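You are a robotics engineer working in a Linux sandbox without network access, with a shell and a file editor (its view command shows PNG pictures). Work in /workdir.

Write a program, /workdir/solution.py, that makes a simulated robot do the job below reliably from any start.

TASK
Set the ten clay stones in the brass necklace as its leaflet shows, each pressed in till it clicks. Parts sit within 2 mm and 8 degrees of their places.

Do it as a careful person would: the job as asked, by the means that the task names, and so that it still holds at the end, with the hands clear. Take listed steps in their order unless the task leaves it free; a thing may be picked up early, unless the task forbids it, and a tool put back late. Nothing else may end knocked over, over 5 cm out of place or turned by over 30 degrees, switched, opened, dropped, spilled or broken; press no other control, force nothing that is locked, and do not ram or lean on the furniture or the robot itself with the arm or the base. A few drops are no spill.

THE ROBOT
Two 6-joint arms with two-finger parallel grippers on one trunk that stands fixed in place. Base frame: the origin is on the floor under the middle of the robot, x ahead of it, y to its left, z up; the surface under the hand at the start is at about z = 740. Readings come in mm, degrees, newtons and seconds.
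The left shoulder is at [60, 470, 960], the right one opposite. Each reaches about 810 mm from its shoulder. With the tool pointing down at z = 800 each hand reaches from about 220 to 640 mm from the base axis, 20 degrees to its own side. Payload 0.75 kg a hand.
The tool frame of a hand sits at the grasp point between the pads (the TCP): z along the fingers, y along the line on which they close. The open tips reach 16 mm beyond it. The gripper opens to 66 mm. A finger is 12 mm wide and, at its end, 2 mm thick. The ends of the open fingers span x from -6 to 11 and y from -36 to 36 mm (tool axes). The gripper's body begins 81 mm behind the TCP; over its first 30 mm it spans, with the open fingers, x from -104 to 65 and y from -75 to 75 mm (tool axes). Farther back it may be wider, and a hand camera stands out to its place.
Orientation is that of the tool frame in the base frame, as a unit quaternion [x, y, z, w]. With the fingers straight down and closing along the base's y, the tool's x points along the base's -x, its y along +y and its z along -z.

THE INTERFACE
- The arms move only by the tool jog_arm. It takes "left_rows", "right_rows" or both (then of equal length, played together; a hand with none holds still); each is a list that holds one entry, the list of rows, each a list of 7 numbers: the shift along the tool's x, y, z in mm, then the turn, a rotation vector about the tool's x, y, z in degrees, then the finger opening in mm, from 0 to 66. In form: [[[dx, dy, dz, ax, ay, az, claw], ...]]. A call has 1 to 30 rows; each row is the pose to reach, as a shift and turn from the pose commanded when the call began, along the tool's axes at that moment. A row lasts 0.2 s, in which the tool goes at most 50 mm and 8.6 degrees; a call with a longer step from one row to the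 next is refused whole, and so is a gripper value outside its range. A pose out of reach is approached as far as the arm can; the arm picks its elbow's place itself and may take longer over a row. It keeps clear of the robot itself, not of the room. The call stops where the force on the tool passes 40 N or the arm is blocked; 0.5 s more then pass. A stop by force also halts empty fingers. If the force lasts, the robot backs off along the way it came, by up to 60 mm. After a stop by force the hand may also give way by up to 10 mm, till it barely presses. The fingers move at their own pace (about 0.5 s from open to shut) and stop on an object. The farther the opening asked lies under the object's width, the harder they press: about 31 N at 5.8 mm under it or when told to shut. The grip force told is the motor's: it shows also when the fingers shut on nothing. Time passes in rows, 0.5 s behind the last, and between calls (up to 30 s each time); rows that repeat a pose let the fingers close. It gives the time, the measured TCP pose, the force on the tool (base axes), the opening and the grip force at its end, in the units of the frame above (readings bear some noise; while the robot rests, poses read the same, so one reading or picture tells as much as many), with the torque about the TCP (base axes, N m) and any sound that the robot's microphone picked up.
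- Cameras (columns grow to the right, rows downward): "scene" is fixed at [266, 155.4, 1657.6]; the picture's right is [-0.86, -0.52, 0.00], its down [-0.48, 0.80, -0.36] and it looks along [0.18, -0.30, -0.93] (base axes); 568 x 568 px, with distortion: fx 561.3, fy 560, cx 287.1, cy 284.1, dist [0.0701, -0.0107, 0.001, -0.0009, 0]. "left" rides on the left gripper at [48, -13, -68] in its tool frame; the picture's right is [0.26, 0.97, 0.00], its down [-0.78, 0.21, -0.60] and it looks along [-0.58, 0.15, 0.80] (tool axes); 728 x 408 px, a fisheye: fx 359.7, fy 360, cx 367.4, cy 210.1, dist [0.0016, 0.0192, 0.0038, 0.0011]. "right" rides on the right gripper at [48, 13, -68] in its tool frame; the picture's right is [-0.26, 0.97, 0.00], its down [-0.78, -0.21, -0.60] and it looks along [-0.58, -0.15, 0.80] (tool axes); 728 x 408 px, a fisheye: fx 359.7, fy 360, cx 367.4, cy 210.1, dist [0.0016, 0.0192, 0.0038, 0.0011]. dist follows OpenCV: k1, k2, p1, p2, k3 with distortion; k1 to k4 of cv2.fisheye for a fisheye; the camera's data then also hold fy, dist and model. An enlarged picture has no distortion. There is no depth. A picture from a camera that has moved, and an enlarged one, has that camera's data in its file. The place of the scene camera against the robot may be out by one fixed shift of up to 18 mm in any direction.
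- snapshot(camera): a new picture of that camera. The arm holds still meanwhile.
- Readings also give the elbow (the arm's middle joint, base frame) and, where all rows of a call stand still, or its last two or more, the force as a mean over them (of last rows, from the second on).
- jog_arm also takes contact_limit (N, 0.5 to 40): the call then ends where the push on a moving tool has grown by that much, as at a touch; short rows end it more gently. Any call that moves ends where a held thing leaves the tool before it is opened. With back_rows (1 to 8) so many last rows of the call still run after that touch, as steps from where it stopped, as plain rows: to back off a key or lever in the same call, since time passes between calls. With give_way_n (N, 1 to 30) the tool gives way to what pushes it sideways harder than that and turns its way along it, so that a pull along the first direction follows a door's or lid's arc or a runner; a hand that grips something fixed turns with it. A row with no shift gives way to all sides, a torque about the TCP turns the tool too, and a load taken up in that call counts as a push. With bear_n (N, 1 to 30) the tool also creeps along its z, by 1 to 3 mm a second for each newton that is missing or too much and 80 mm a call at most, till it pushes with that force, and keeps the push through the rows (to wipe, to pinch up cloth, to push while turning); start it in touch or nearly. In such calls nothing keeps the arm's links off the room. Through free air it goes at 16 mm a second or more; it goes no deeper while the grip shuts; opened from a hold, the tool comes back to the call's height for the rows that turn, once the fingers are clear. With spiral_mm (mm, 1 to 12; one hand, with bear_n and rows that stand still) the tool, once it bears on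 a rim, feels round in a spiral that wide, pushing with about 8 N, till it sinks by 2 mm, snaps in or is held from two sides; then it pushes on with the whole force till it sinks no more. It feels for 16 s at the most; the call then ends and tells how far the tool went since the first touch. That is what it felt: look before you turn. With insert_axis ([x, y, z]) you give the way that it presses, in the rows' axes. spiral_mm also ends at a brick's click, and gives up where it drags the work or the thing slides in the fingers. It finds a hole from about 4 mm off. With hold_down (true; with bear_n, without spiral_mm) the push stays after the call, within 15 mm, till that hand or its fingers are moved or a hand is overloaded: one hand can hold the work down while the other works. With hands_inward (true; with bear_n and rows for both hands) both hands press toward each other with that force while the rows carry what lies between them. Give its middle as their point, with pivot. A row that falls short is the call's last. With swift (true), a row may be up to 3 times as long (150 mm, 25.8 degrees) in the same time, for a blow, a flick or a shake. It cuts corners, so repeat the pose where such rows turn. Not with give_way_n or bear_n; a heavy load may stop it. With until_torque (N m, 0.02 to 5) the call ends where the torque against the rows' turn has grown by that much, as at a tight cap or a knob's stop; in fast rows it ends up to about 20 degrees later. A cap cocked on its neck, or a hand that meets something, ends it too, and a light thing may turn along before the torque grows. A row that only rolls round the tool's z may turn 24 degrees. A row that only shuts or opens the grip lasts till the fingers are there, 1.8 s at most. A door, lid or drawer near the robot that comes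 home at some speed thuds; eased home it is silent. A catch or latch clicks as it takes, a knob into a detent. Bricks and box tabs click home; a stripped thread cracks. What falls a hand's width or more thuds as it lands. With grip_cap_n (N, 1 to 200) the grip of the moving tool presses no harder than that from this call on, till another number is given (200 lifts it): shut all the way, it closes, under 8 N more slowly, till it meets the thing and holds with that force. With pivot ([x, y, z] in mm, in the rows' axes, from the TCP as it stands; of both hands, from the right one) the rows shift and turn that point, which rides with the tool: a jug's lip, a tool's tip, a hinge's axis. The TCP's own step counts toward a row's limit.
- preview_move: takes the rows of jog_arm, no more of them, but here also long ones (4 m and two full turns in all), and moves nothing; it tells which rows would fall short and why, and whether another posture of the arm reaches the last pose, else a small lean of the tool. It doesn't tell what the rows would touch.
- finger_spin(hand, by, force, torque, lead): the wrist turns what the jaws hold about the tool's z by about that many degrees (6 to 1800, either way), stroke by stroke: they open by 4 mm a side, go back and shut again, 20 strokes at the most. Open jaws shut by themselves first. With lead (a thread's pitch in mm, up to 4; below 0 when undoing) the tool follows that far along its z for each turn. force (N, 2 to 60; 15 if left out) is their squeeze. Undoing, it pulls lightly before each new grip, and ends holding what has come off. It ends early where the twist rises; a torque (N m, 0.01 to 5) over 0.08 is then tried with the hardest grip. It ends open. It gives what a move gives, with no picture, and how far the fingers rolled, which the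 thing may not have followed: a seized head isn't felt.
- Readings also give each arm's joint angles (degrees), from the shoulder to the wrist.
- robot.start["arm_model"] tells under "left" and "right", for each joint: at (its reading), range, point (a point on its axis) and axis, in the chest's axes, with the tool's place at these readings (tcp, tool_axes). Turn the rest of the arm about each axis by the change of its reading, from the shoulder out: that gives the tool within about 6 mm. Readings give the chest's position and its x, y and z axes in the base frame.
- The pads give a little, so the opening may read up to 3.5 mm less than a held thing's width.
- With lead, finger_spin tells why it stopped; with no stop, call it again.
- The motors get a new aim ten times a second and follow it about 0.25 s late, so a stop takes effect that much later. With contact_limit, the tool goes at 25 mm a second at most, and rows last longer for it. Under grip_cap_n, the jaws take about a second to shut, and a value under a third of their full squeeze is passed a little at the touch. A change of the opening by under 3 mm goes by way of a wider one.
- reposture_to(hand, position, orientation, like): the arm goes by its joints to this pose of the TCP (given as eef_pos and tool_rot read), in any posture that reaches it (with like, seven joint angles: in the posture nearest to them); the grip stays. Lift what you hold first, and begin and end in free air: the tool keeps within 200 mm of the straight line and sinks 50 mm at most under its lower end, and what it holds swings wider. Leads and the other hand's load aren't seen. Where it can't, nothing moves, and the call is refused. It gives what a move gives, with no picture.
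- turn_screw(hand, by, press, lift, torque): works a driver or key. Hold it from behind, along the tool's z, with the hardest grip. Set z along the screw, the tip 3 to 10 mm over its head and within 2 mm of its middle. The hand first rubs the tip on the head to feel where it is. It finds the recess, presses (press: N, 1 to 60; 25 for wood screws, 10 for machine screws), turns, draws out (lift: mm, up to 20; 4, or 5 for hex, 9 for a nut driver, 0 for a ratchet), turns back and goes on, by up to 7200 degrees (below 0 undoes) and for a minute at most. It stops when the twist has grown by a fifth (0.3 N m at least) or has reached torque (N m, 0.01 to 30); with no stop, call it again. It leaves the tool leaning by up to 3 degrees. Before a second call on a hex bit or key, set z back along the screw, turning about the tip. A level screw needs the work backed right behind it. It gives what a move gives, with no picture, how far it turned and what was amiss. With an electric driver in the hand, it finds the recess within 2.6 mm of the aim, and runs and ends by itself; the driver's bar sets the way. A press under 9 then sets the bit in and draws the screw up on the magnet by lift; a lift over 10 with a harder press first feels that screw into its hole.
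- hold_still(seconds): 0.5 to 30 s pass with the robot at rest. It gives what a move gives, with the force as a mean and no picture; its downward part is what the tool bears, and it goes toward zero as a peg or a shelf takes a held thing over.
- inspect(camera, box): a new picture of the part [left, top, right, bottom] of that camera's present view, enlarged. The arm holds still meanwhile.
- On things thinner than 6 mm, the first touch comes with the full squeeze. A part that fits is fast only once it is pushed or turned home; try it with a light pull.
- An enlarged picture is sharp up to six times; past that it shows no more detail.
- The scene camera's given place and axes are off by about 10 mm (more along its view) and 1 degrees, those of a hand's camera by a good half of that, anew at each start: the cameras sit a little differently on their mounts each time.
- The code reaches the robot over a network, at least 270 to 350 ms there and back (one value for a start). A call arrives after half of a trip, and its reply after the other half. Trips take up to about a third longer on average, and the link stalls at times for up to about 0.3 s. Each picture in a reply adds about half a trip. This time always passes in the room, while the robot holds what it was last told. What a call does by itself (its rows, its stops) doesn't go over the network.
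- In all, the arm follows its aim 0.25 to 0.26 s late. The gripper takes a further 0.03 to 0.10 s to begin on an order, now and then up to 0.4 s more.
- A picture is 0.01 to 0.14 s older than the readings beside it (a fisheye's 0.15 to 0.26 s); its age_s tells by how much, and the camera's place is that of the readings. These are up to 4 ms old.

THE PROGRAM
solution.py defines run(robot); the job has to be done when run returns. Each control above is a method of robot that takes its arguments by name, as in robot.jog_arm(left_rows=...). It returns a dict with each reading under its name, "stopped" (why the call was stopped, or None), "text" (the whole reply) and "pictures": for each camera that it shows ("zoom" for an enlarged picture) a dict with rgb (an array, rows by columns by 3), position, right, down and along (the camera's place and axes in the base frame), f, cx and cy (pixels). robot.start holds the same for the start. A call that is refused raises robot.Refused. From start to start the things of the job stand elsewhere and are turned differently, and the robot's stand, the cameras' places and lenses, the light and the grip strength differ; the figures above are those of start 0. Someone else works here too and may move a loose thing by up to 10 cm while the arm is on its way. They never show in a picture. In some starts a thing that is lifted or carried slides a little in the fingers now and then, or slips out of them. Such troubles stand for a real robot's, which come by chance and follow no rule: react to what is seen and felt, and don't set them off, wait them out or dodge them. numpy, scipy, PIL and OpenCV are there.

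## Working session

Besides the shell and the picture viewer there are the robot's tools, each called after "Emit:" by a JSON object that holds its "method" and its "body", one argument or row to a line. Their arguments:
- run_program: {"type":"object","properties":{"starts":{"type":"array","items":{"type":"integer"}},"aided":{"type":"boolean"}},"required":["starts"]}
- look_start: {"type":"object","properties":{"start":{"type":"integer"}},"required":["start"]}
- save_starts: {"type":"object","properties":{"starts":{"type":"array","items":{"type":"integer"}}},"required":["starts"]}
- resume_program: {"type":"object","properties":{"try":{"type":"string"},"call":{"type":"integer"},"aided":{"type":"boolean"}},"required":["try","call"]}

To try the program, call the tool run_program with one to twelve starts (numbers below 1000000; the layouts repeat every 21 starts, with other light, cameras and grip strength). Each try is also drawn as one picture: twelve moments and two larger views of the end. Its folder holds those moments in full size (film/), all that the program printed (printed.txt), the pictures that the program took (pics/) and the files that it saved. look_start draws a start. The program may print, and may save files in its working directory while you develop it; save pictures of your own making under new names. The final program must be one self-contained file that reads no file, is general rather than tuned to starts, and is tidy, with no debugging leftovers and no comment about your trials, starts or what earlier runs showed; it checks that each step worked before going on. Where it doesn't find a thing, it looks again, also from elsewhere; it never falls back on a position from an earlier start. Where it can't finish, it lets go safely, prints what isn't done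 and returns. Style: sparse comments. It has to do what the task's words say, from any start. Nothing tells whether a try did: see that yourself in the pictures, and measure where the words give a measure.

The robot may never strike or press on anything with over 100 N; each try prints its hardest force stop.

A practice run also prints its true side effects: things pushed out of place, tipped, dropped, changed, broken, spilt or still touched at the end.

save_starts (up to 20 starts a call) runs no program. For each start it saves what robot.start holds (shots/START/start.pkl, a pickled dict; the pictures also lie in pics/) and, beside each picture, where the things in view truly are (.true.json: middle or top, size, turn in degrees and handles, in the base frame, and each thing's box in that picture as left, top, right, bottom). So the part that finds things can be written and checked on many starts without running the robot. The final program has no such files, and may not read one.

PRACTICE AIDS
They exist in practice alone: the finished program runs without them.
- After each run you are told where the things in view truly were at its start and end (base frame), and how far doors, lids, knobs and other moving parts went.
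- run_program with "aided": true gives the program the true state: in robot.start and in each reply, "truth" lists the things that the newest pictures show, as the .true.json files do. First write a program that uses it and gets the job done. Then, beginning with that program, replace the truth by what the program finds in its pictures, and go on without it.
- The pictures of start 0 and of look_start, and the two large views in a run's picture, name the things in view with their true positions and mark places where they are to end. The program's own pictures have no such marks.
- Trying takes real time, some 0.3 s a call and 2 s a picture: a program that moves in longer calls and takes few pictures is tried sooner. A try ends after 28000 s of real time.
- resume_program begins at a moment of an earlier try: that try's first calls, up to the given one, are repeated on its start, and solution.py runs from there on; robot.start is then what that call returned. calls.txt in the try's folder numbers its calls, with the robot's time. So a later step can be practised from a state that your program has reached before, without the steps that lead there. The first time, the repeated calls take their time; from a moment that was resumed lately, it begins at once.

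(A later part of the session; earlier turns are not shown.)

```bash
cd /workdir && cat parts/10_* parts/20_* parts/30_*
```

```text
"""Sets the ten clay stones in the brass necklace, in the leaflet's order. Units: mm, degrees, N."""
import re
from functools import cached_property

import cv2
import numpy as np
from scipy.optimize import linear_sum_assignment
from scipy.spatial.transform import Rotation

inv, norm = np.linalg.inv, np.linalg.norm
TABLE, PAD = 740.0, 750.0
RIM, LIP, CUP_FLOOR = 5.0, 3.7, 1.6


class Trouble(Exception):
    """A step did not work out."""


class Lost(Trouble):
    """A stone is nowhere to be seen."""


def frame(shift=(0, 0, 0), turn=(0, 0, 0)):
    pose = np.eye(4)
    pose[:3, :3] = cv2.Rodrigues(np.radians(np.asarray(turn, float)))[0]
    pose[:3, 3] = shift
    return pose


def screw(six):
    return frame(six[:3], six[3:])


def unscrew(pose):
    return np.r_[pose[:3, 3], Rotation.from_matrix(pose[:3, :3]).as_rotvec(degrees=True)]


def level(x, y, z, yaw=0.0):
    return frame((x, y, z), (0, 0, yaw))


def raised(pose, height):
    return frame((0, 0, height)) @ pose


def yaw_of(pose):
    return np.degrees(np.arctan2(pose[1, 0] - pose[0, 1], pose[0, 0] + pose[1, 1]))


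def tilt_of(pose):
    return np.degrees(np.arccos(np.clip(pose[2, 2], -1, 1)))


def wrap(angle, period=360.0):
    return (angle + period / 2) % period - period / 2


def apply(pose, points):
    return np.asarray(points) @ pose[:3, :3].T + pose[:3, 3]


def unit(vectors):
    return vectors / (norm(vectors, axis=-1, keepdims=True) + 1e-12)


def spread(*sigmas):
    return np.diag(np.square(np.array(sigmas, float)))


def compass(count):
    angles = (np.arange(count) + 0.5) * 2 * np.pi / count
    return np.c_[np.cos(angles), np.sin(angles)]


def lift(flat, z):
    return np.c_[flat, np.full(len(flat), z)]


def resample(loop, values, count):
    """Picks values at even steps along a closed line."""
    loop, values = np.vstack([loop, loop[:1]]), np.vstack([values, values[:1]])
    run = np.r_[0, np.cumsum(norm(np.diff(loop, axis=0), axis=1))]
    steps = (np.arange(count) + 0.5) / count * run[-1]
    return np.column_stack([np.interp(steps, run, column) for column in values.T])


class Kind:
    """A kind of stone. Its frame lies in its underside, with x along a petal, the long axis or the tip."""

    # Inset from the outline and height, up the stone's side.
    PROFILE = ((0.0, 0.9), (0.0, 7.8), (0.09, 8.45), (0.35, 9.07), (0.77, 9.6), (1.32, 10.0), (1.95, 10.27), (2.64, 10.36))

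    def __init__(self, name, outline, period, grips, colour=None, tints=(), petal=None):
        self.name, self.period, self.colour = name, period, colour
        self.grips = np.array(grips)
        self.tints = np.array(tints, 'f4')
        self.normals = compass(360)
        self.outline = outline(self.normals)
        self.radius = norm(self.outline, axis=1).max()
        self.area = cv2.contourArea(self.outline.astype('f4'))
        self.middle = np.array([cv2.moments(self.outline.astype('f4'))['m10'] / self.area, 0, 0])
        self.body = np.vstack([lift((self.outline - inset * self.normals)[::3], z) for inset, z in self.PROFILE])
        self.petal_length = petal[0] if petal else 0
        if petal:
            self.petals = self.flower(*petal)
            self.body = np.vstack([self.body, self.petals[0]])

    def flower(self, length, *half_widths):
        shares = np.array([0.3, 0.45, 0.6, 0.75, 0.88, 0.96, 1.0])
        half = np.c_[shares * length, np.r_[half_widths, 0], 11.85 - 0.58 * shares ** 2]
        line = np.vstack([half, half[-2::-1] * (1, -1, 1)])
        along = np.tile(np.diff(line, axis=0), (2, 1))
        points = np.tile(line[:-1], (2, 1)) + along * np.repeat((0.25, 0.75), len(line) - 1)[:, None]
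        return [np.vstack([apply(level(0, 0, 0, turn), each) for turn in range(0, 360, self.period)])
                for each in (points, points + 0.01 * along, points + 0.01 * np.cross((0, 0, 1), along))]

    def rim(self, gap):
        """Points and outward normals of the outline, moved out by gap."""
        edge = self.outline + gap * self.normals
        count = int(cv2.arcLength(edge.astype('f4'), True) / 1.3)
        both = resample(edge, np.c_[edge, self.normals], count)
        return both[:, :2], both[:, 2:]

    def shows(self, rgb):
        """Where a picture has this kind's colour. Yellow clay differs from brass by its hue alone."""
        red, green, blue = np.moveaxis(rgb, -1, 0)
        light = red + green + blue
        alike = (norm(rgb / (light[..., None] + 1) - self.colour, axis=-1) < 0.1) & (light > 60)
        return alike & (abs(green - blue - 0.835 * (red - blue)) < 0.075 * (red - blue)) if self is YELLOW else alike

    def span(self, angle):
        """From where to where the stone reaches between the fingers of a hand turned by this angle against it."""
        across = self.outline @ np.array([-np.sin(np.radians(angle)), np.cos(np.radians(angle))])
        return across.min(0), across.max(0)

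    def width(self, angle):
        return np.ptp(self.span(angle), axis=0)


def disc(radius):
    return lambda n: radius * n


def square(half, corner):
    return lambda n: np.sign(n) * (half - corner) + corner * n


def oval(*half):
    return lambda n: n * np.square(half) / norm(n * half, axis=1, keepdims=True)


def teardrop(radius, reach, tip):
    return lambda n: np.where(tip + reach * n[:, :1] > radius, tip * n + (reach, 0), radius * n)


TURNS, QUARTERS = range(0, 360, 9), (0, 90, 180, 270)
LARGE = Kind('large daisy', disc(17.0), 45, TURNS, petal=(12.5, 1.32, 1.76, 2.02, 1.98, 1.64, 0.96))
SMALL = Kind('small daisy', disc(12.5), 72, TURNS, petal=(9.25, 1.55, 2.11, 2.38, 2.38, 1.99, 1.17))
PINK = Kind('pink square', square(9.5, 4.15), 90, QUARTERS, (0.47, 0.19, 0.34), [(0.7, -1.0, 0.3), (0.3, -1.15, 0.85)])
TEAL = Kind('teal oval', oval(11.5, 8.0), 180, QUARTERS, (0.16, 0.43, 0.41), [(-1.0, 0.5, 0.5), (-1.0, 0.15, 0.85)])
YELLOW = Kind('yellow round', disc(7.5), 9, TURNS, (0.49, 0.42, 0.09), [(0.7, 0.3, -1.0), (-1.6, 2.3, -0.9)])
PURPLE = Kind('purple teardrop', teardrop(11.5, 15.95, 3.15), 360, QUARTERS + (9, 18, 27, 153, 162, 171, 189, 198, 207, 333, 342, 351),
              (0.28, 0.22, 0.51), [(0.0, -0.9, 1.0)])
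KINDS = LARGE, SMALL, PINK, TEAL, YELLOW, PURPLE
TABLE_COLOUR = np.array([106, 125, 109], 'f4')

# The settings in the leaflet's order. The necklace's x points from the pendant to the ring's gap.
SETTINGS = ((LARGE, -43.5, 0.0),
            (SMALL, -30.37, 35.86), (SMALL, -30.37, -35.86),
            (PINK, -8.72, 61.27), (PINK, -8.72, -61.27),
            (TEAL, 20.65, 72.42), (TEAL, 20.65, -72.42),
            (YELLOW, 47.78, 73.56), (YELLOW, 47.78, -73.56),
            (PURPLE, -88.28, 0.0))
RIM_WIDTH, FOOT, WIRE, STONE_HEIGHT = 2.42, 0.4, 1.55, 10.4
PAD_HALF = np.array([122.5, 110.0])
RING = lift(62.35 * compass(160)[7:-7] + (40.0, 0), 1.7)
CUPS = [(lift(kind.rim(RIM_WIDTH)[0] + (x, y), RIM), lift(kind.rim(RIM_WIDTH)[1], 0)) for kind, x, y in SETTINGS]

# Corners of the finger on the tool's +y side, with y counted from its inner face.
FINGER_TIP = np.array([(-1.25, -0.07, 15.95), (8.55, 0.02, 16.05), (8.55, 1.89, 16.05), (-1.25, 1.89, 15.95)])
FINGER_WAIST = np.array([(-12.1, 2.95, -14.1), (14.55, 0.0, -13.9), (14.55, 15.06, -13.9), (-12.1, 15.06, -14.1)])


def fingers(corners, opening):
    return [(corners + (0, opening / 2, 0)) * (1, side, 1) for side in (1, -1)]


def off_pad(pad, place):
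    """How far a place lies outside the pad."""
    return (abs(apply(inv(pad), place)[:2]) - PAD_HALF).max()


def over_cup(spot):
    return any(norm(spot - (x, y)) < 0.7 * kind.radius for kind, x, y in SETTINGS)


def floor_at(place, pad, necklace):
    """Height of what a stone stands on at a place."""
    if over_cup(apply(inv(necklace), place)[:2]):
        return PAD + CUP_FLOOR
    return PAD if off_pad(pad, place) < -3 else TABLE


def settings_for(kind):
    return [index for index, (each, _, _) in enumerate(SETTINGS) if each is kind]


def seat(index, turn=0.0):
    return level(*SETTINGS[index][1:], CUP_FLOOR, turn)


def picture_pose(picture):
    u, _, vt = np.linalg.svd(np.c_[picture['right'], picture['down'], picture['along']])
    pose = frame(picture['position'])
    pose[:3, :3] = u @ vt
    return pose


class View:
    """An enlarged, undistorted picture of a hand's camera."""

    def __init__(self, picture, arm):
        self.arm, self.opening = arm, arm.width
        self.rgb = cv2.GaussianBlur(picture['rgb'] * arm.gain, (0, 0), 0.7)
        self.focal, self.centre = picture['f'], np.array([picture['cx'], picture['cy']])
        self.joints = arm.ik(picture_pose(picture) @ inv(arm.given_mount))
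        self.clear = np.zeros(self.rgb.shape[:2], 'u1')
        self.clear[4:-4, 4:-4] = 1
        self.open = self.clear.copy()
        if arm.mount is not None:
            corners = np.vstack([FINGER_TIP, FINGER_TIP + 2.1 * (FINGER_WAIST - FINGER_TIP)])
            for finger in fingers(corners, self.opening):
                self.cover(self.clear, apply(inv(arm.mount), finger), 0.6)

    @property
    def camera(self):
        return self.arm.true_pose(self.joints) @ self.arm.mount

    @cached_property
    def bright(self):
        return (self.rgb + 10) ** 1.5

    def project(self, points):
        return points[..., :2] / np.maximum(points[..., 2:], 1.0) * self.focal + self.centre

    def cover(self, mask, points, margin):
        """Clears the mask where a convex body (camera frame) hides the view."""
        hull = cv2.convexHull(np.clip(self.project(points), -9000, 9000).round().astype('i4'))
        cv2.fillConvexPoly(mask, hull, 0)
        cv2.polylines(mask, [hull], True, 0, int(2 * margin * self.focal / 100) + 3)

    def sample(self, image, pixels, mode=cv2.INTER_LINEAR):
        pixels = np.clip(pixels, -9000, 9000).astype('f4')
        return cv2.remap(image, pixels[..., 0], pixels[..., 1], mode)

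    def brass(self, limit):
        """How brassy each pixel is. A low limit makes shaded and shining brass look alike."""
        return limit * np.tanh(1.9 * (np.sqrt(self.rgb[..., 0] + 10) - np.sqrt(self.rgb[..., 2] + 10)) / limit)


class Edges:
    """Edges of a model in one view. They run from bright inside to dark outside in the given image.

    shape(pose) gives the model's edge points and, for each, a point ahead on the edge and a point outside it.
    Points between the heights in wall tell nothing about the model's height.
    """

    def __init__(self, view, image, mask, shape, faintest, wall=(0, 0)):
        self.view, self.image, self.mask = view, image, mask
        self.shape, self.faintest, self.wall = shape, faintest, wall

    def drop(self, profile):
        return profile[:, :-2] - profile[:, 2:]

    def find(self, pose, reach):
        view = self.view
        points, ahead, outside = self.shape(pose)
        at = view.project(apply(pose, points))
        along = unit(view.project(apply(pose, ahead)) - at)
        across = along[:, ::-1] * (1, -1)
        across *= np.sign(((view.project(apply(pose, outside)) - at) * across).sum(1))[:, None]
        step = max(0.5, reach / 30)
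        offsets = np.arange(-reach - 2 * step, reach + 2.1 * step, step)
        lines = at[:, None] + offsets[:, None] * across[:, None]
        profile = sum(view.sample(self.image, lines + k * along[:, None]) for k in (-1.5, 0, 1.5)) / 3
        clear = view.sample(self.mask, lines, cv2.INTER_NEAREST) > 0
        slope = self.drop(profile) / (2 * step)
        left, mid, right = slope[:, :-2], slope[:, 1:-1], slope[:, 2:]
        offsets = offsets[2:-2]
        peaks = mid * ((mid >= left) & (mid >= right) & clear[:, :-4] & clear[:, 4:])
        best = np.arange(len(at)), np.argmax(peaks * np.exp(-0.5 * (offsets / reach) ** 2), axis=1)
        bend = np.minimum(left[best] - 2 * mid[best] + right[best], -1e-9)
        offset = offsets[best[1]] + step * np.clip(0.5 * (left[best] - right[best]) / bend, -1, 1)
        visible = clear[:, clear.shape[1] // 2]
        found = visible & (peaks[best] > self.faintest)
        return points[found], (at + offset[:, None] * across)[found], across[found], visible.sum()


class ColourEdges(Edges):
    """Edges at which the colour changes, best of all by one of a stone's tints."""

    def __init__(self, view, tints, mask, shape):
        super().__init__(view, view.bright, mask, shape, 0.13, (1.0, 7.0))
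        self.tints = tints

    def drop(self, profile):
        change = super().drop(profile) / 3 / (profile.mean((1, 2), keepdims=True) + 1) ** (2 / 3)
        return np.maximum((change @ self.tints.T).max(-1), 0) + 0.4 * norm(change, axis=-1)


class Fit:
    """The pose of a model in the camera frame that best explains its edges, near a guess of known covariance."""

    def __init__(self, edges, guess, covariance, reaches):
        self.pose, prior = guess, inv(covariance)
        for reach in reaches:
            found = [each.find(self.pose, reach) for each in edges]
            scale = max(reach / 4, 0.6)
            for _ in range(4):
                parts = [self.linearise(each, *f[:3]) for each, f in zip(edges, found)]
                miss, slopes = np.concatenate([p[0] for p in parts]), np.vstack([p[1] for p in parts])
                weights = 1 / (1 + (miss / scale) ** 2) / (1.5 * scale) ** 2
                information = prior + slopes.T @ (slopes * weights[:, None])
                pull = slopes.T @ (weights * miss) - prior @ unscrew(inv(guess) @ self.pose)
                self.pose = self.pose @ screw(np.linalg.solve(information, pull))
        self.covariance = inv(information)
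        self.change = unscrew(inv(guess) @ self.pose)
        self.matched = int((abs(miss) < reaches[-1] / 2).sum())
        self.share = self.matched / max(sum(f[3] for f in found), 1)

    def linearise(self, edges, points, pixels, across):
        view, seen = edges.view, apply(self.pose, points)
        miss = ((pixels - view.project(seen)) * across).sum(1)
        slope = np.c_[across, -(across * seen[:, :2]).sum(1) / seen[:, 2]] * view.focal / seen[:, 2:]
        slope = slope @ self.pose[:3, :3]
        slope[(points[:, 2] > edges.wall[0]) & (points[:, 2] < edges.wall[1]), 2] = 0
        return miss, np.c_[slope, np.radians(np.cross(points, slope))]


def finger_edges(view):
    lines = ((FINGER_WAIST[0], FINGER_TIP[0], 30, (0, -1, 0)), (FINGER_TIP[0], FINGER_TIP[1], 12, (0, -1, 0)),
             (FINGER_TIP[2], FINGER_WAIST[2], 30, (1, 0, 0)))
    points = np.vstack([np.linspace(a, b, n + 4)[2:-2] for a, b, n, _ in lines])
    ahead = points + np.vstack([np.tile(0.01 * (b - a), (n, 1)) for a, b, n, _ in lines])
    outside = points + np.vstack([np.tile(out, (n, 1)) for _, _, n, out in lines])
    shape = [np.vstack(fingers(each, view.opening)) for each in (points, ahead, outside)]
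    return Edges(view, -np.sqrt(view.rgb[..., 1] + 10), view.open, lambda pose: shape, 0.3)


def brass_edges(view, pose, mask, limit):
    """The outline of the cups and the ring against the pad."""
    eye, bare = inv(pose)[:3, 3], mask.copy()
    for cup, _ in CUPS:
        view.cover(bare, apply(pose, np.vstack([cup, cup * (1, 1, 0)])), 0)
    tangents = np.gradient(RING, axis=0)
    sides = unit(np.cross(tangents, RING - eye))
    for piece in np.array_split(np.hstack([RING + WIRE * sides, RING - WIRE * sides]), len(RING) // 5):
        view.cover(bare, apply(pose, piece.reshape(-1, 3)), 0)
    cups, normals = (np.vstack(each) for each in zip(*CUPS))
    cups[((eye - cups) * normals).sum(1) > 0, 2] = FOOT
    points = np.vstack([cups, RING + WIRE * sides, RING - WIRE * sides])
    along = np.vstack([np.cross((0, 0, 1), normals), tangents, tangents])
    outward = np.vstack([normals, sides, -sides])
    beside = view.project(apply(pose, points + (1.2 + 3 * pose[2, 3] / view.focal) * outward))
    keep = view.sample(bare, beside[None], cv2.INTER_NEAREST)[0] > 0
    shape = [each[keep] for each in (points, points + 0.1 * along, points + 0.1 * outward)]
    return Edges(view, view.brass(limit), mask, lambda _: shape, 0.3)


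def stone_edges(view, kind, mask, necklace=None):
    """Petals or outline of a stone. With the necklace's pose given, a cup may hide its foot."""
    def outline(pose):
        pixels = view.project(apply(pose, kind.body))
        hull = cv2.convexHull(pixels.astype('f4'), returnPoints=False)[:, 0]
        line = resample(pixels[hull], kind.body[hull], 960).reshape(-1, 8, 3)
        if necklace is not None and over_cup((inv(necklace) @ pose)[:2, 3]):
            heights = apply(inv(necklace) @ pose, line[:, 0])[:, 2]
            line = line[heights >= min(RIM - 0.5, np.median(heights))]
        return line[:, 0], line[:, 1], line[:, 0] + 0.02 * (line[:, 0] - (0, 0, 6))
    if kind.petal_length:
        return Edges(view, np.sqrt(view.rgb[..., 2] + 10), mask, lambda pose: kind.petals, 0.3)
    return ColourEdges(view, kind.tints, mask, outline)


def landmark_edges(view, kind, mask, necklace, place):
    """The edges of a stone that is set at a place of the necklace, as part of the necklace."""
    edges = stone_edges(view, kind, mask, necklace)
    shape = [apply(place, each)[::3 if kind.petal_length else 2] for each in edges.shape(necklace @ place)]
    edges.shape, edges.wall = lambda _: shape, (0, 0)
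    return edges


def colour_share(view, kind, pose, mask):
    pixels = view.project(apply(pose, lift(np.vstack([0.3 * kind.outline[::24], 0.65 * kind.outline[::12]]), STONE_HEIGHT)))[None]
    clear = view.sample(mask, pixels, cv2.INTER_NEAREST) > 0
    return kind.shows(view.sample(view.rgb, pixels))[clear].sum() / max(clear.sum(), 1)


def fit_stone(view, kind, guesses, covariance, reach, necklace=None, mask=None, share=0.6, colour=0.3):
    """The best fit of a stone from guesses in the camera frame, each right within reach. None if there is none."""
    mask = view.clear if mask is None else mask
    edges = stone_edges(view, kind, mask, necklace)
    if kind is YELLOW:
        covariance = covariance * (1, 1, 1, 1, 1, 1e-4)
    scale = view.focal / guesses[0][2, 3]
    reaches = np.maximum(np.geomspace(reach, 0.45, 4) * scale, 2)
    fit = max((Fit([edges], guess, covariance, reaches) for guess in guesses), key=lambda each: each.matched)
    note('stonefit', kind.name, fit.pose, fit.matched, fit.share, guesses[:1], necklace)  #dev
    coloured = kind.petal_length or colour_share(view, kind, fit.pose, mask) >= colour
    return fit if coloured and fit.matched >= 30 and fit.share > share else None


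def tipped(poses, angle):
    """The poses of a stone, upright and tipped about its middle to six sides."""
    tilts = [frame((0, 0, 5), tilt) @ frame((0, 0, -5)) for tilt in lift(np.vstack([(0, 0), angle * compass(6)]), 0)]
    return [pose @ tilt for tilt in tilts for pose in poses]


def better(plain, other):
    """The plain fit, unless the other explains clearly more."""
    return other if other and (not plain or other.matched > 1.1 * plain.matched) else plain


def on_floor(camera, pose, pad, necklace):
    """Draws a fitted stone nearer where it would lie under what it stands on."""
    place = (camera @ pose)[:3, 3]
    sunk = floor_at(place, pad, necklace) - 0.6 - place[2]
    return frame(pose[:3, 3] * max(sunk, 0) / (place[2] - camera[2, 3])) @ pose


def ground_points(centre, half, step, z):
    steps = np.arange(-half, half + step / 2, step)
    x, y = np.meshgrid(centre[0] + steps, centre[1] + steps, indexing='ij')
    return np.dstack([x, y, np.full_like(x, z)])


def search_necklace(view, guess, filled, turns, scales):
    """Coarse pose of the necklace in the camera frame, within 200 mm of the guess."""
    step, half = 1.5, 150
    red, green, blue = cv2.split(view.rgb)
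    brass = ((red > 1.35 * blue + 6) & (red > green)).astype('f4') - 0.3
    pixels = view.project(apply(guess, ground_points((0, 0), 330, step, RIM - 1)))
    ground = view.sample(brass * view.clear, pixels)
    best = -np.inf, None
    for turn in turns:
        for scale in scales:
            def drawn(points):
                return (apply(level(0, 0, 0, turn), points)[:, 1::-1] * scale / step + half / step).round().astype('i4')
            template = np.zeros((int(2 * half / step) + 1,) * 2, 'f4')
            cv2.polylines(template, [drawn(RING)], False, 1, 2)
            for index, (kind, x, y) in enumerate(SETTINGS):
                cup = drawn(lift(kind.outline[::6] + RIM_WIDTH * kind.normals[::6] + (x, y), 0))
                if index in filled:
                    cv2.polylines(template, [cup], True, 0.6, 2)
                else:
                    cv2.fillPoly(template, [cup], 1)
            _, score, _, (column, row) = cv2.minMaxLoc(cv2.matchTemplate(ground, template, cv2.TM_CCORR))
            if score > best[0]:
                pose = guess @ level(row * step + half - 330, column * step + half - 330, 0, turn)
                pose[:3, 3] /= scale
                best = score, pose
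    return best[1]


class Ground:
    """A view laid flat on a level plane, at one pixel to the millimetre."""

    def __init__(self, view, centre, half, z):
        self.view, self.points = view, ground_points(centre, half, 1.0, z)
        seen = apply(inv(view.camera), self.points)
        pixels = view.project(seen)
        self.clear = (view.sample(view.clear, pixels, cv2.INTER_NEAREST) > 0) & (norm(seen, axis=2) < 430)
        blur = max(0.4 * view.focal / max(np.median(norm(seen, axis=2)), 120) - 0.7, 0.01)
        self.rgb = view.sample(cv2.GaussianBlur(view.rgb, (0, 0), blur), pixels)
        self.light = self.rgb.sum(2)
        colour = self.rgb / (self.light[..., None] + 1)
        green = colour @ np.array([-1, 2, -1], 'f4')
        self.table = self.clear & (cv2.blur(green, (3, 3)) > 0.055) & (colour[..., 2] > 0.25) & (self.light > 90)

    def blobs(self, kind):
        """Places and turns at which a coloured stone may lie."""
        mask = cv2.morphologyEx((self.clear & kind.shows(self.rgb)).astype('u1'), cv2.MORPH_OPEN, np.ones((3, 3), 'u1'))
        _, _, stats, middles = cv2.connectedComponentsWithStats(mask)
        for area, (column, row) in zip(stats[1:, cv2.CC_STAT_AREA], middles[1:].round().astype(int)):
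            if 0.55 < area / kind.area < 3.5:
                yield row, column, range(0, kind.period, 30)

    def flowers(self, kind):
        """Places and turns at which a daisy may lie, from the rhythm of its petals."""
        count, half = 360 // kind.period, int(kind.petal_length)
        x, y = np.mgrid[-half:half + 1, -half:half + 1]
        ring = (abs(np.hypot(x, y) / kind.petal_length - 0.68) < 0.22).astype('f4')
        ring /= ring.sum()
        wave = ring * np.exp(1j * count * np.arctan2(y, x))
        wave -= ring * wave.sum()
        real, imaginary, mean = (cv2.filter2D(self.light, -1, k.astype('f4')) for k in (wave.real, wave.imag, ring))
        contrast = np.sqrt(np.maximum(cv2.filter2D(self.light ** 2, -1, ring) - mean ** 2, 0))
        score = (np.hypot(real, imaginary) / (contrast + 0.1 * mean + 5) * self.clear).astype('f4')
        for row, column in np.argwhere((score > 0.3) & (score == cv2.dilate(score, np.ones((15, 15), 'u1')))):
            yield row, column, [np.degrees(np.arctan2(imaginary[row, column], real[row, column])) / count]

    def on_paper(self, row, column, kind):
        around = (np.array([row, column]) + (kind.radius + 9) * compass(24)).round().astype(int)
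        around = tuple(np.clip(around, 0, len(self.light) - 1).T)
        paper = self.clear & ~self.table & (self.light > 200)
        return paper[around].sum() > 0.5 * self.clear[around].sum()

    def stones(self, kind, pad, necklace):
        """True poses of the stones of a kind in this view. On the pad or at its edge they may lie tipped."""
        view, camera, found = self.view, self.view.camera, []
        top, reach, share = (11, 1.5, 0.7) if kind.petal_length else (5, 3, 0.6)
        for row, column, turns in self.flowers(kind) if kind.petal_length else self.blobs(kind):
            if self.on_paper(row, column, kind):
                continue

            def place(z):
                ray = self.points[row, column] - camera[:3, 3]
                return camera[:3, 3] + ray * (z + top - camera[2, 3]) / ray[2] - (0, 0, top)

            def guesses(z):
                return [inv(camera) @ level(*place(z), turn) @ frame(-kind.middle) for turn in turns]
            outside = off_pad(pad, place(PAD))
            behind = inv(camera) @ necklace if outside < 0 else None
            floor = floor_at(place(PAD), pad, necklace)
            fit = fit_stone(view, kind, guesses(floor), spread(3, 3, 1.2, 0.3, 0.3, 15), reach, behind, None, share, 0.55)
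            if fit and not (-7 < fit.change[2] < 4.5 and norm(fit.change[3:5]) < 3):
                fit = None
            if outside < kind.radius + 3 and not (fit and fit.share > 0.9):
                other = fit_stone(view, kind, tipped(guesses(PAD + 3), 20), spread(3, 3, 3, 7, 7, 15), reach, behind, None, 0.8, 0.55)
                fit = better(fit, other) if other and abs(other.change[2]) < 11 else fit
            if fit and (not kind.petal_length or fit.matched > 0.55 * len(kind.petals[0])):
                found.append(camera @ on_floor(camera, fit.pose, pad, necklace))
        return found
```

```bash
cd /workdir && cat parts/40_* parts/50_*
```

```text
def turned(axis, degrees):
    """Rotation matrices about y (axis 1) or z (axis 2), for any array of angles."""
    cos, sin = np.cos(np.radians(degrees)), np.sin(np.radians(degrees))
    a, b = (axis + 1) % 3, (axis + 2) % 3
    matrix = np.zeros(np.shape(degrees) + (3, 3))
    matrix[..., axis, axis] = 1
    matrix[..., a, a], matrix[..., b, b], matrix[..., a, b], matrix[..., b, a] = cos, cos, -sin, sin
    return matrix


def tool_pose(position, yaw, pitch=0.0):
    """Fingers down; the camera looks toward yaw, and a pitch below zero leans the tips that way."""
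    axes = turned(2, yaw) @ turned(1, 180.0 + np.asarray(pitch))
    pose = np.zeros(axes.shape[:-2] + (4, 4))
    pose[..., :3, :3], pose[..., :3, 3], pose[..., 3, 3] = axes, position, 1
    return pose


HAND_BODY = np.array([(x, side * y, z) for side in (1, -1) for x, y, z in
                      ((-113, 25, -115), (-103, 25, -92), (-80, 25, -135), (25, 75, -81), (-25, 75, -81), (65, 20, -72))])
FINGER_REACH = np.array([(0, 38, 16), (0, -38, 16)])
TRUNK_X, TRUNK_TOP, LEAFLET_LEAN = 188.0, 853.0, 0.52
WIDE, MIDDLE, NARROW = (160, 0, 568, 408), (200, 0, 528, 328), (225, 30, 505, 310)


def body_points(pose, body=HAND_BODY):
    return np.einsum('...ij,kj->...ki', pose[..., :3, :3], body) + pose[..., None, :3, 3]


def forward_reach(pose):
    """How far ahead the foot of the leaning leaflet must be for the hand to stay off it."""
    body = body_points(pose)
    aside = abs(body[..., 1] - pose[..., None, 1, 3])
    return (body[..., 0] - LEAFLET_LEAN * (body[..., 2] - TABLE) + 0.23 * aside).max(-1)


def trunk_overlap(pose):
    body = body_points(pose, np.vstack([HAND_BODY, FINGER_REACH]))
    return np.clip(np.minimum(TRUNK_X - body[..., 0], TRUNK_TOP - body[..., 2]).max(-1), 0, None)


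class Arm:
    """One arm: its kinematics, the errors of its readings and the slack that friction leaves in its joints."""

    # Offsets of the six joints, then a shift and turn of the base, then of the tool.
    ERRORS = (0.5, 0.5, 0.5, 3, 3, 3, 8, 8, 5, 0.4, 0.4, 0.4, 1.5, 1, 1.5, 0.2, 0.3, 0.2)
    SLACK = np.array([(-0.13, -2.2, -0.4, -0.16, -0.16, -0.16), (0.13, 0.0, 0.4, 0.16, 0.16, 0.16)])
    STIFFNESS = np.array([3.3, 4.0, 3.9, 0.3, 2.5, 0.3])  # N m per degree
    WORK_CENTRE = frame((450, -50, PAD))

    def __init__(self, robot, side, clicks):
        self.robot, self.side, self.sign, self.clicks = robot, side, 1 if side == 'left' else -1, clicks
        model = robot.start['arm_model'][side]
        points = np.array(model['point'])
        upper = points[3] - points[1]
        self.shoulder = points[1] + robot.start['chest position']
        self.upper, self.fore, self.hand = norm(upper), norm(points[5] - points[3]), norm(model['tcp'] - points[5])
        outward = np.cross(model['axis'][1], (0, 0, 1))
        self.bend = np.degrees(np.arctan2(upper @ outward, upper[2])) - model['at'][1]
        self.take(robot.start)
        self.given_mount = inv(self.fk(self.joints)) @ picture_pose(robot.start['pictures'][side])
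        self.mount, self.gain, self.errors = None, np.ones(3, 'f4'), np.zeros(len(self.ERRORS))
        self.aim, self.opening = self.joints.copy(), 66.0
        self.slack, self.heading, self.moved = self.SLACK.copy(), np.ones(6, int), np.zeros(6)
        self.fence, self.midline = 510.0, self.WORK_CENTRE[1, 3]

    def take(self, reply):
        pose = frame(reply[self.side + '_eef_pos'])
        pose[:3, :3] = Rotation.from_quat(reply[self.side + '_tool_rot']).as_matrix()
        self.joints, self.width = self.ik(pose), reply[self.side + '_gripper_width']
        self.clicks += re.findall('snap|pop', reply.get('heard') or '')
        self.reply = reply  #dev
        if reply.get('heard') or reply['stopped']: say('   !!', reply.get('heard'), reply['stopped'], reply['text'][:400] if reply['stopped'] else '')  #dev

    def fk(self, q):
        waist = turned(2, q[0])
        forearm = waist @ turned(1, q[1] + q[2])
        pose = np.eye(4)
        pose[:3, :3] = forearm @ turned(2, q[3]) @ turned(1, q[4]) @ turned(2, q[5])
        pose[:3, 3] = (self.shoulder + self.upper * (waist @ turned(1, q[1] + self.bend))[:, 2]
                       + self.fore * forearm[:, 2] + self.hand * pose[:3, 2])
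        return pose

    def wrist(self, pose):
        return pose[..., :3, 3] - self.hand * pose[..., :3, 2] - self.shoulder

    def ik(self, pose):
        """Elbow-up joint angles, for one pose or an array of them."""
        wrist = self.wrist(pose)
        reach = np.clip(norm(wrist, axis=-1), 100, self.upper + self.fore - 2)
        slope = np.degrees(np.arctan2(norm(wrist[..., :2], axis=-1), wrist[..., 2]))
        waist = np.degrees(np.arctan2(wrist[..., 1], wrist[..., 0]))
        upper, fore = (np.degrees(np.arccos((a * a + reach ** 2 - b * b) / (2 * a * reach)))
                       for a, b in ((self.upper, self.fore), (self.fore, self.upper)))
        hand = np.swapaxes(turned(2, waist) @ turned(1, slope + fore), -1, -2) @ pose[..., :3, :3]
        angles = (np.arctan2(hand[..., 1, 2], hand[..., 0, 2]), np.arccos(np.clip(hand[..., 2, 2], -1, 1)),
                  np.arctan2(hand[..., 2, 1], -hand[..., 2, 0]))
        return np.stack([waist, slope - upper - self.bend, upper + fore + self.bend, *np.degrees(angles)], axis=-1)

    def true_pose(self, q, errors=None):
        errors = self.errors if errors is None else errors
        base = self.WORK_CENTRE @ screw(errors[6:12]) @ inv(self.WORK_CENTRE)
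        return base @ self.fk(q + errors[:6]) @ screw(errors[12:])

    def joints_for(self, pose):
        base = self.WORK_CENTRE @ screw(self.errors[6:12]) @ inv(self.WORK_CENTRE)
        return self.ik(inv(base) @ pose @ inv(screw(self.errors[12:]))) - self.errors[:6]

    @property
    def pose(self):
        return self.true_pose(self.joints)

    def jacobian(self, point):
        """Shift of a point of the tool and turn of the tool, per degree of each joint."""
        here = self.pose @ frame(point)
        moved = [self.true_pose(self.joints + 0.01 * each) @ frame(point) for each in np.eye(6)]
        return np.array([np.r_[(m - here)[:3, 3], unscrew(m @ inv(here))[3:]] for m in moved]).T / 0.01

    def play(self, aims, holds=1):
        """Commands the joint angles one after the other."""
        steps, last = [], self.aim
        for aim in aims:
            leap = unscrew(inv(self.fk(last)) @ self.fk(aim))
            count = int(max(norm(leap[:3]) / 42, norm(leap[3:]) / 7.8)) + 1
            steps += list(np.linspace(last, aim, count + 1)[1:])
            last = aim
        steps += [last] * holds
        for first in range(0, len(steps), 21):
            back, batch = inv(self.fk(self.aim)), steps[first:first + 21]
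            rows = [unscrew(back @ self.fk(q)).tolist() + [self.opening] for q in batch]
            reply = self.robot.jog_arm(**{self.side + '_rows': [rows]})
            self.take(reply)
            if reply['stopped']:
                self.aim, self.moved = self.joints.copy(), np.zeros(6)
                raise Trouble(f'the {self.side} arm was stopped ({reply["stopped"]})')
            self.aim = batch[-1]
            if 'out of reach' in reply['text']:
                self.aim, self.moved = self.joints + self.slack[self.heading, range(6)], np.zeros(6)
                say('SHORT', reply['text'][:300])  #dev
                if norm((self.fk(last) - self.fk(self.joints))[:3, 3]) > 35:
                    raise Trouble(f'the {self.side} arm fell short')
                return

    def follow(self, path, free=True):
        """Goes through the joint angles, leading each joint by the slack for the way it turns."""
        self.learn_slack()
        start, last, aims = self.joints, self.joints.copy(), []
        aim = self.aim
        for q in path:
            moves = abs(q - last) > 0.025
            self.heading = np.where(moves, q > last, self.heading)
            last = np.where(moves, q, last)
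            aim = np.where(moves, q + self.slack[self.heading, range(6)], aim)
            aims.append(aim)
        self.moved = free * (abs(np.array(path) - start).max(0) > 0.025)
        self.play(aims)
        note('follow', self.side, start, np.array(path), self.aim, self.joints, self.heading, self.slack, free)  #dev

    def learn_slack(self):
        """Corrects the slack by how far the joints that last moved freely came to rest from their aims."""
        edge, usual = self.slack[self.heading, range(6)], np.ptp(self.SLACK, axis=0)
        lag = self.moved * np.clip(self.aim - self.joints - edge, -1.3, 1.3)
        edge = np.clip(edge + 0.7 * lag, *self.SLACK[self.heading, range(6)] + [[-2], [2]])
        width = np.clip(np.ptp(self.slack, axis=0) + 0.25 * lag * (2 * self.heading - 1), 0.6 * usual, 1.8 * usual)
        self.slack = np.array([edge - self.heading * width, edge + (1 - self.heading) * width])
        self.moved = np.zeros(6)

    def nudge(self, goal, point, free=True):
        """A small, exact move of a point of the tool, by as few of the heavy joints as will do."""
        miss = np.r_[apply(goal, point) - apply(self.pose, point), unscrew(goal @ inv(self.pose))[3:]]
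        weights = np.array([1, 1, 0.7, 0.6, 0.6, 0.5])
        slopes, miss = self.jacobian(point) * weights[:, None], miss * weights
        choices = []
        for heavy in np.ndindex(2, 2, 2):
            used = slopes * np.r_[heavy, 1, 1, 1]
            step = np.linalg.solve(used.T @ used + 0.01 * np.eye(6), used.T @ miss)
            cost = norm(used @ step - miss) ** 2 + np.dot(heavy, (0.5, 0.2 if step[1] > 0 else 6, 0.6))
            choices.append((cost, step))
        self.follow([self.joints + min(choices, key=lambda choice: choice[0])[1]], free)

    def lean(self, force, point):
        """Leads the joints so that a point of the tool presses straight down by so much more."""
        self.learn_slack()
        self.play([self.aim - np.degrees(self.jacobian(point)[2]) / 1000 * force / self.STIFFNESS], holds=2)

    def line(self, start, pose, pace):
        """Joint angles for a straight move of the tips that keeps the hand off the leaflet and the trunk."""
        end, first = self.joints_for(pose), self.true_pose(start)
        count = int(max(norm((pose - first)[:3, 3]) / pace, abs(end - start).max() / 5)) + 1
        fences = [max(self.fence, forward_reach(each)) for each in (first, pose)]
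        path = []
        for share in np.arange(1, count) / count:
            share = (share + (1 - np.cos(np.pi * share)) / 2) / 2
            between = self.true_pose(start + share * (end - start))
            between[:3, 3] = (first + share * (pose - first))[:3, 3]
            between[0, 3] -= max(forward_reach(between) - np.interp(share, (0, 1), fences), 0)
            between[[0, 2], 3] += trunk_overlap(between)
            path.append(self.joints_for(between))
        return path + [end]

    def move(self, *poses, pace=28):
        path = [self.joints]
        for pose in poses:
            path += self.line(path[-1], pose, pace)
        self.follow(path[1:])

    def travel(self, pose, height=PAD + 55):
        """Goes up to the given height, across, and down to the pose."""
        here = self.pose
        height = max(height, pose[2, 3] + 14)
        up = [raised(here, height - here[2, 3])] if here[2, 3] < height - 8 else []
        self.move(*up, raised(pose, height - pose[2, 3]), pose)

    def grip(self, opening):
        self.opening = float(opening)
        self.play([])

    def look(self, box=WIDE):
        view = View(self.robot.inspect(camera=self.side, box=list(box))['pictures']['zoom'], self)
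        self.joints = view.joints
        note('look', self.side, self.joints, self.errors, self.mount, self.gain, self.width, self.aim)  #dev
        return view

    def find_mount(self):
        """Finds the camera's true place on the hand from the outline of the fingers."""
        edges = []
        for opening in (24, 62):
            self.grip(opening)
            edges.append(finger_edges(self.look()))
        tries = [Fit(edges, inv(frame(shift) @ self.given_mount), spread(6, 6, 6, 0.7, 0.7, 0.7), (50, 35, 22, 14, 8, 4, 2, 2))
                 for shift in ((4, 0, 0), (-4, 0, 0), (12, 0, 0), (4, 8, 0), (4, -8, 0), (4, 0, 8), (4, 0, -8))]
        best = max(tries, key=lambda fit: fit.matched)
        if best.share < 0.6:
            return False
        self.mount = inv(best.pose)
        self.gain *= TABLE_COLOUR / np.median(edges[-1].view.rgb[:220, 120:600], axis=(0, 1))
        return True


class Necklace:
    """Tracks the necklace's place together with the errors of both arms, in one Kalman filter."""

    VIEW_NOISE = spread(0.4, 0.4, 0.4, 0.08, 0.08, 0.08)

    def __init__(self, arms):
        self.arms, self.filled, self.found = arms, {}, False
        self.place = np.r_[Arm.WORK_CENTRE[:2, 3], 0.0]
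        self.covariance = spread(100, 100, 10, *Arm.ERRORS * len(arms))

    @property
    def pose(self):
        return level(*self.place[:2], PAD, self.place[2])

    def loosen(self, shift, turn):
        self.covariance[:3, :3] += spread(shift, shift, turn)

    def columns(self, arm):
        first = 3 + len(Arm.ERRORS) * self.arms.index(arm)
        return np.r_[0:3, first:first + len(Arm.ERRORS)]

    def predict(self, view):
        """The necklace's pose in the camera frame, its slopes over the filter's state, and its covariance."""
        arm = view.arm

        def seen(state):
            camera = arm.true_pose(view.joints, state[3:-6]) @ screw(state[-6:]) @ arm.mount
            return inv(camera) @ level(*state[:2], PAD, state[2])
        state = np.r_[self.place, arm.errors, np.zeros(6)]
        pose = seen(state)
        slopes = np.array([unscrew(inv(pose) @ seen(state + 0.01 * each)) for each in np.eye(len(state))]).T / 0.01
        wide = np.zeros((6, len(self.covariance)))
        wide[:, self.columns(arm)] = slopes[:, :-6]
        return pose, wide, wide @ self.covariance @ wide.T + slopes[:, -6:] @ self.VIEW_NOISE @ slopes[:, -6:].T

    def mask(self, view, pose, index):
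        """The part of the view that is not hidden by the set stones in front of a setting."""
        mask = view.clear.copy()
        for other, place in self.filled.items():
            if other != index and norm((pose @ place)[:3, 3]) < norm((pose @ seat(index))[:3, 3]):
                view.cover(mask, apply(pose @ place, SETTINGS[other][0].body), 0.4)
        return mask

    def edges(self, view, pose, mask, limit):
        """The edges of the stones already set, nearest first, and of the brass that they leave in view."""
        edges, mask = [], mask.copy()
        for index in sorted(self.filled, key=lambda each: norm((pose @ seat(each))[:3, 3])):
            kind, place = SETTINGS[index][0], self.filled[index]
            edges.append(landmark_edges(view, kind, mask.copy(), pose, place))
            view.cover(mask, apply(pose @ place, np.maximum(kind.body, (-99, -99, LIP - CUP_FLOOR))), 0.4)
        return edges + [brass_edges(view, pose, mask, limit)]

    def measure(self, view, hidden=None, search=False):
        """Fits the necklace in the view, but for what a body at the hidden points covers. None where it doesn't fit."""
        pose, _, covariance = self.predict(view)
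        covariance = covariance + spread(1.5, 1.5, 0.3, 0.1, 0.1, 0.7)
        mask = view.clear.copy()
        if hidden is not None:
            view.cover(mask, hidden, 0.6)
        if search:
            pose = search_necklace(view, pose, self.filled, range(-40, 41, 4), (0.88, 0.94, 1.0, 1.06, 1.12))
            covariance = covariance + spread(3, 3, 3, 0.1, 0.1, 3)
            pose = Fit(self.edges(view, pose, mask, 5), pose, covariance, (20, 14, 9, 5)).pose
        edges, fits = self.edges(view, pose, mask, 5), []
        for shifts in ([(0, 0)], 3 * compass(6), 6 * compass(10)):
            fits += [Fit(edges, pose @ level(x, y, 0), covariance, (14, 9, 5, 3)) for x, y in shifts]
            rough = max(fits, key=lambda each: each.matched)
            if rough.share > 0.65:
                break
        fit = Fit(self.edges(view, rough.pose, mask, 25), rough.pose, covariance, (4, 3, 3))
        fit.change = unscrew(inv(pose) @ fit.pose)  #dev
        note('neckfit', fit.pose, fit.matched, fit.share, fit.change, dict(self.filled), hidden, rough.share, len(fits))  #dev
        self.found = fit.matched > (120 if search else 35) and max(rough.share, fit.share) > 0.55
        return fit if self.found else None

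    def learn(self, view, fit):
        """Updates the filter with a fit, relinearising where the step is large."""
        step = np.zeros(len(self.covariance))
        for _ in range(4):
            pose, slopes, covariance = self.predict(view)
            gain = self.covariance @ slopes.T @ inv(covariance + fit.covariance)
            change = gain @ (unscrew(inv(pose) @ fit.pose) + slopes @ step) - step
            step += change
            self.place += change[:3]
            for arm in self.arms:
                arm.errors += change[self.columns(arm)[3:]]
        self.covariance -= gain @ slopes @ self.covariance
        self.covariance = (self.covariance + self.covariance.T) / 2
```

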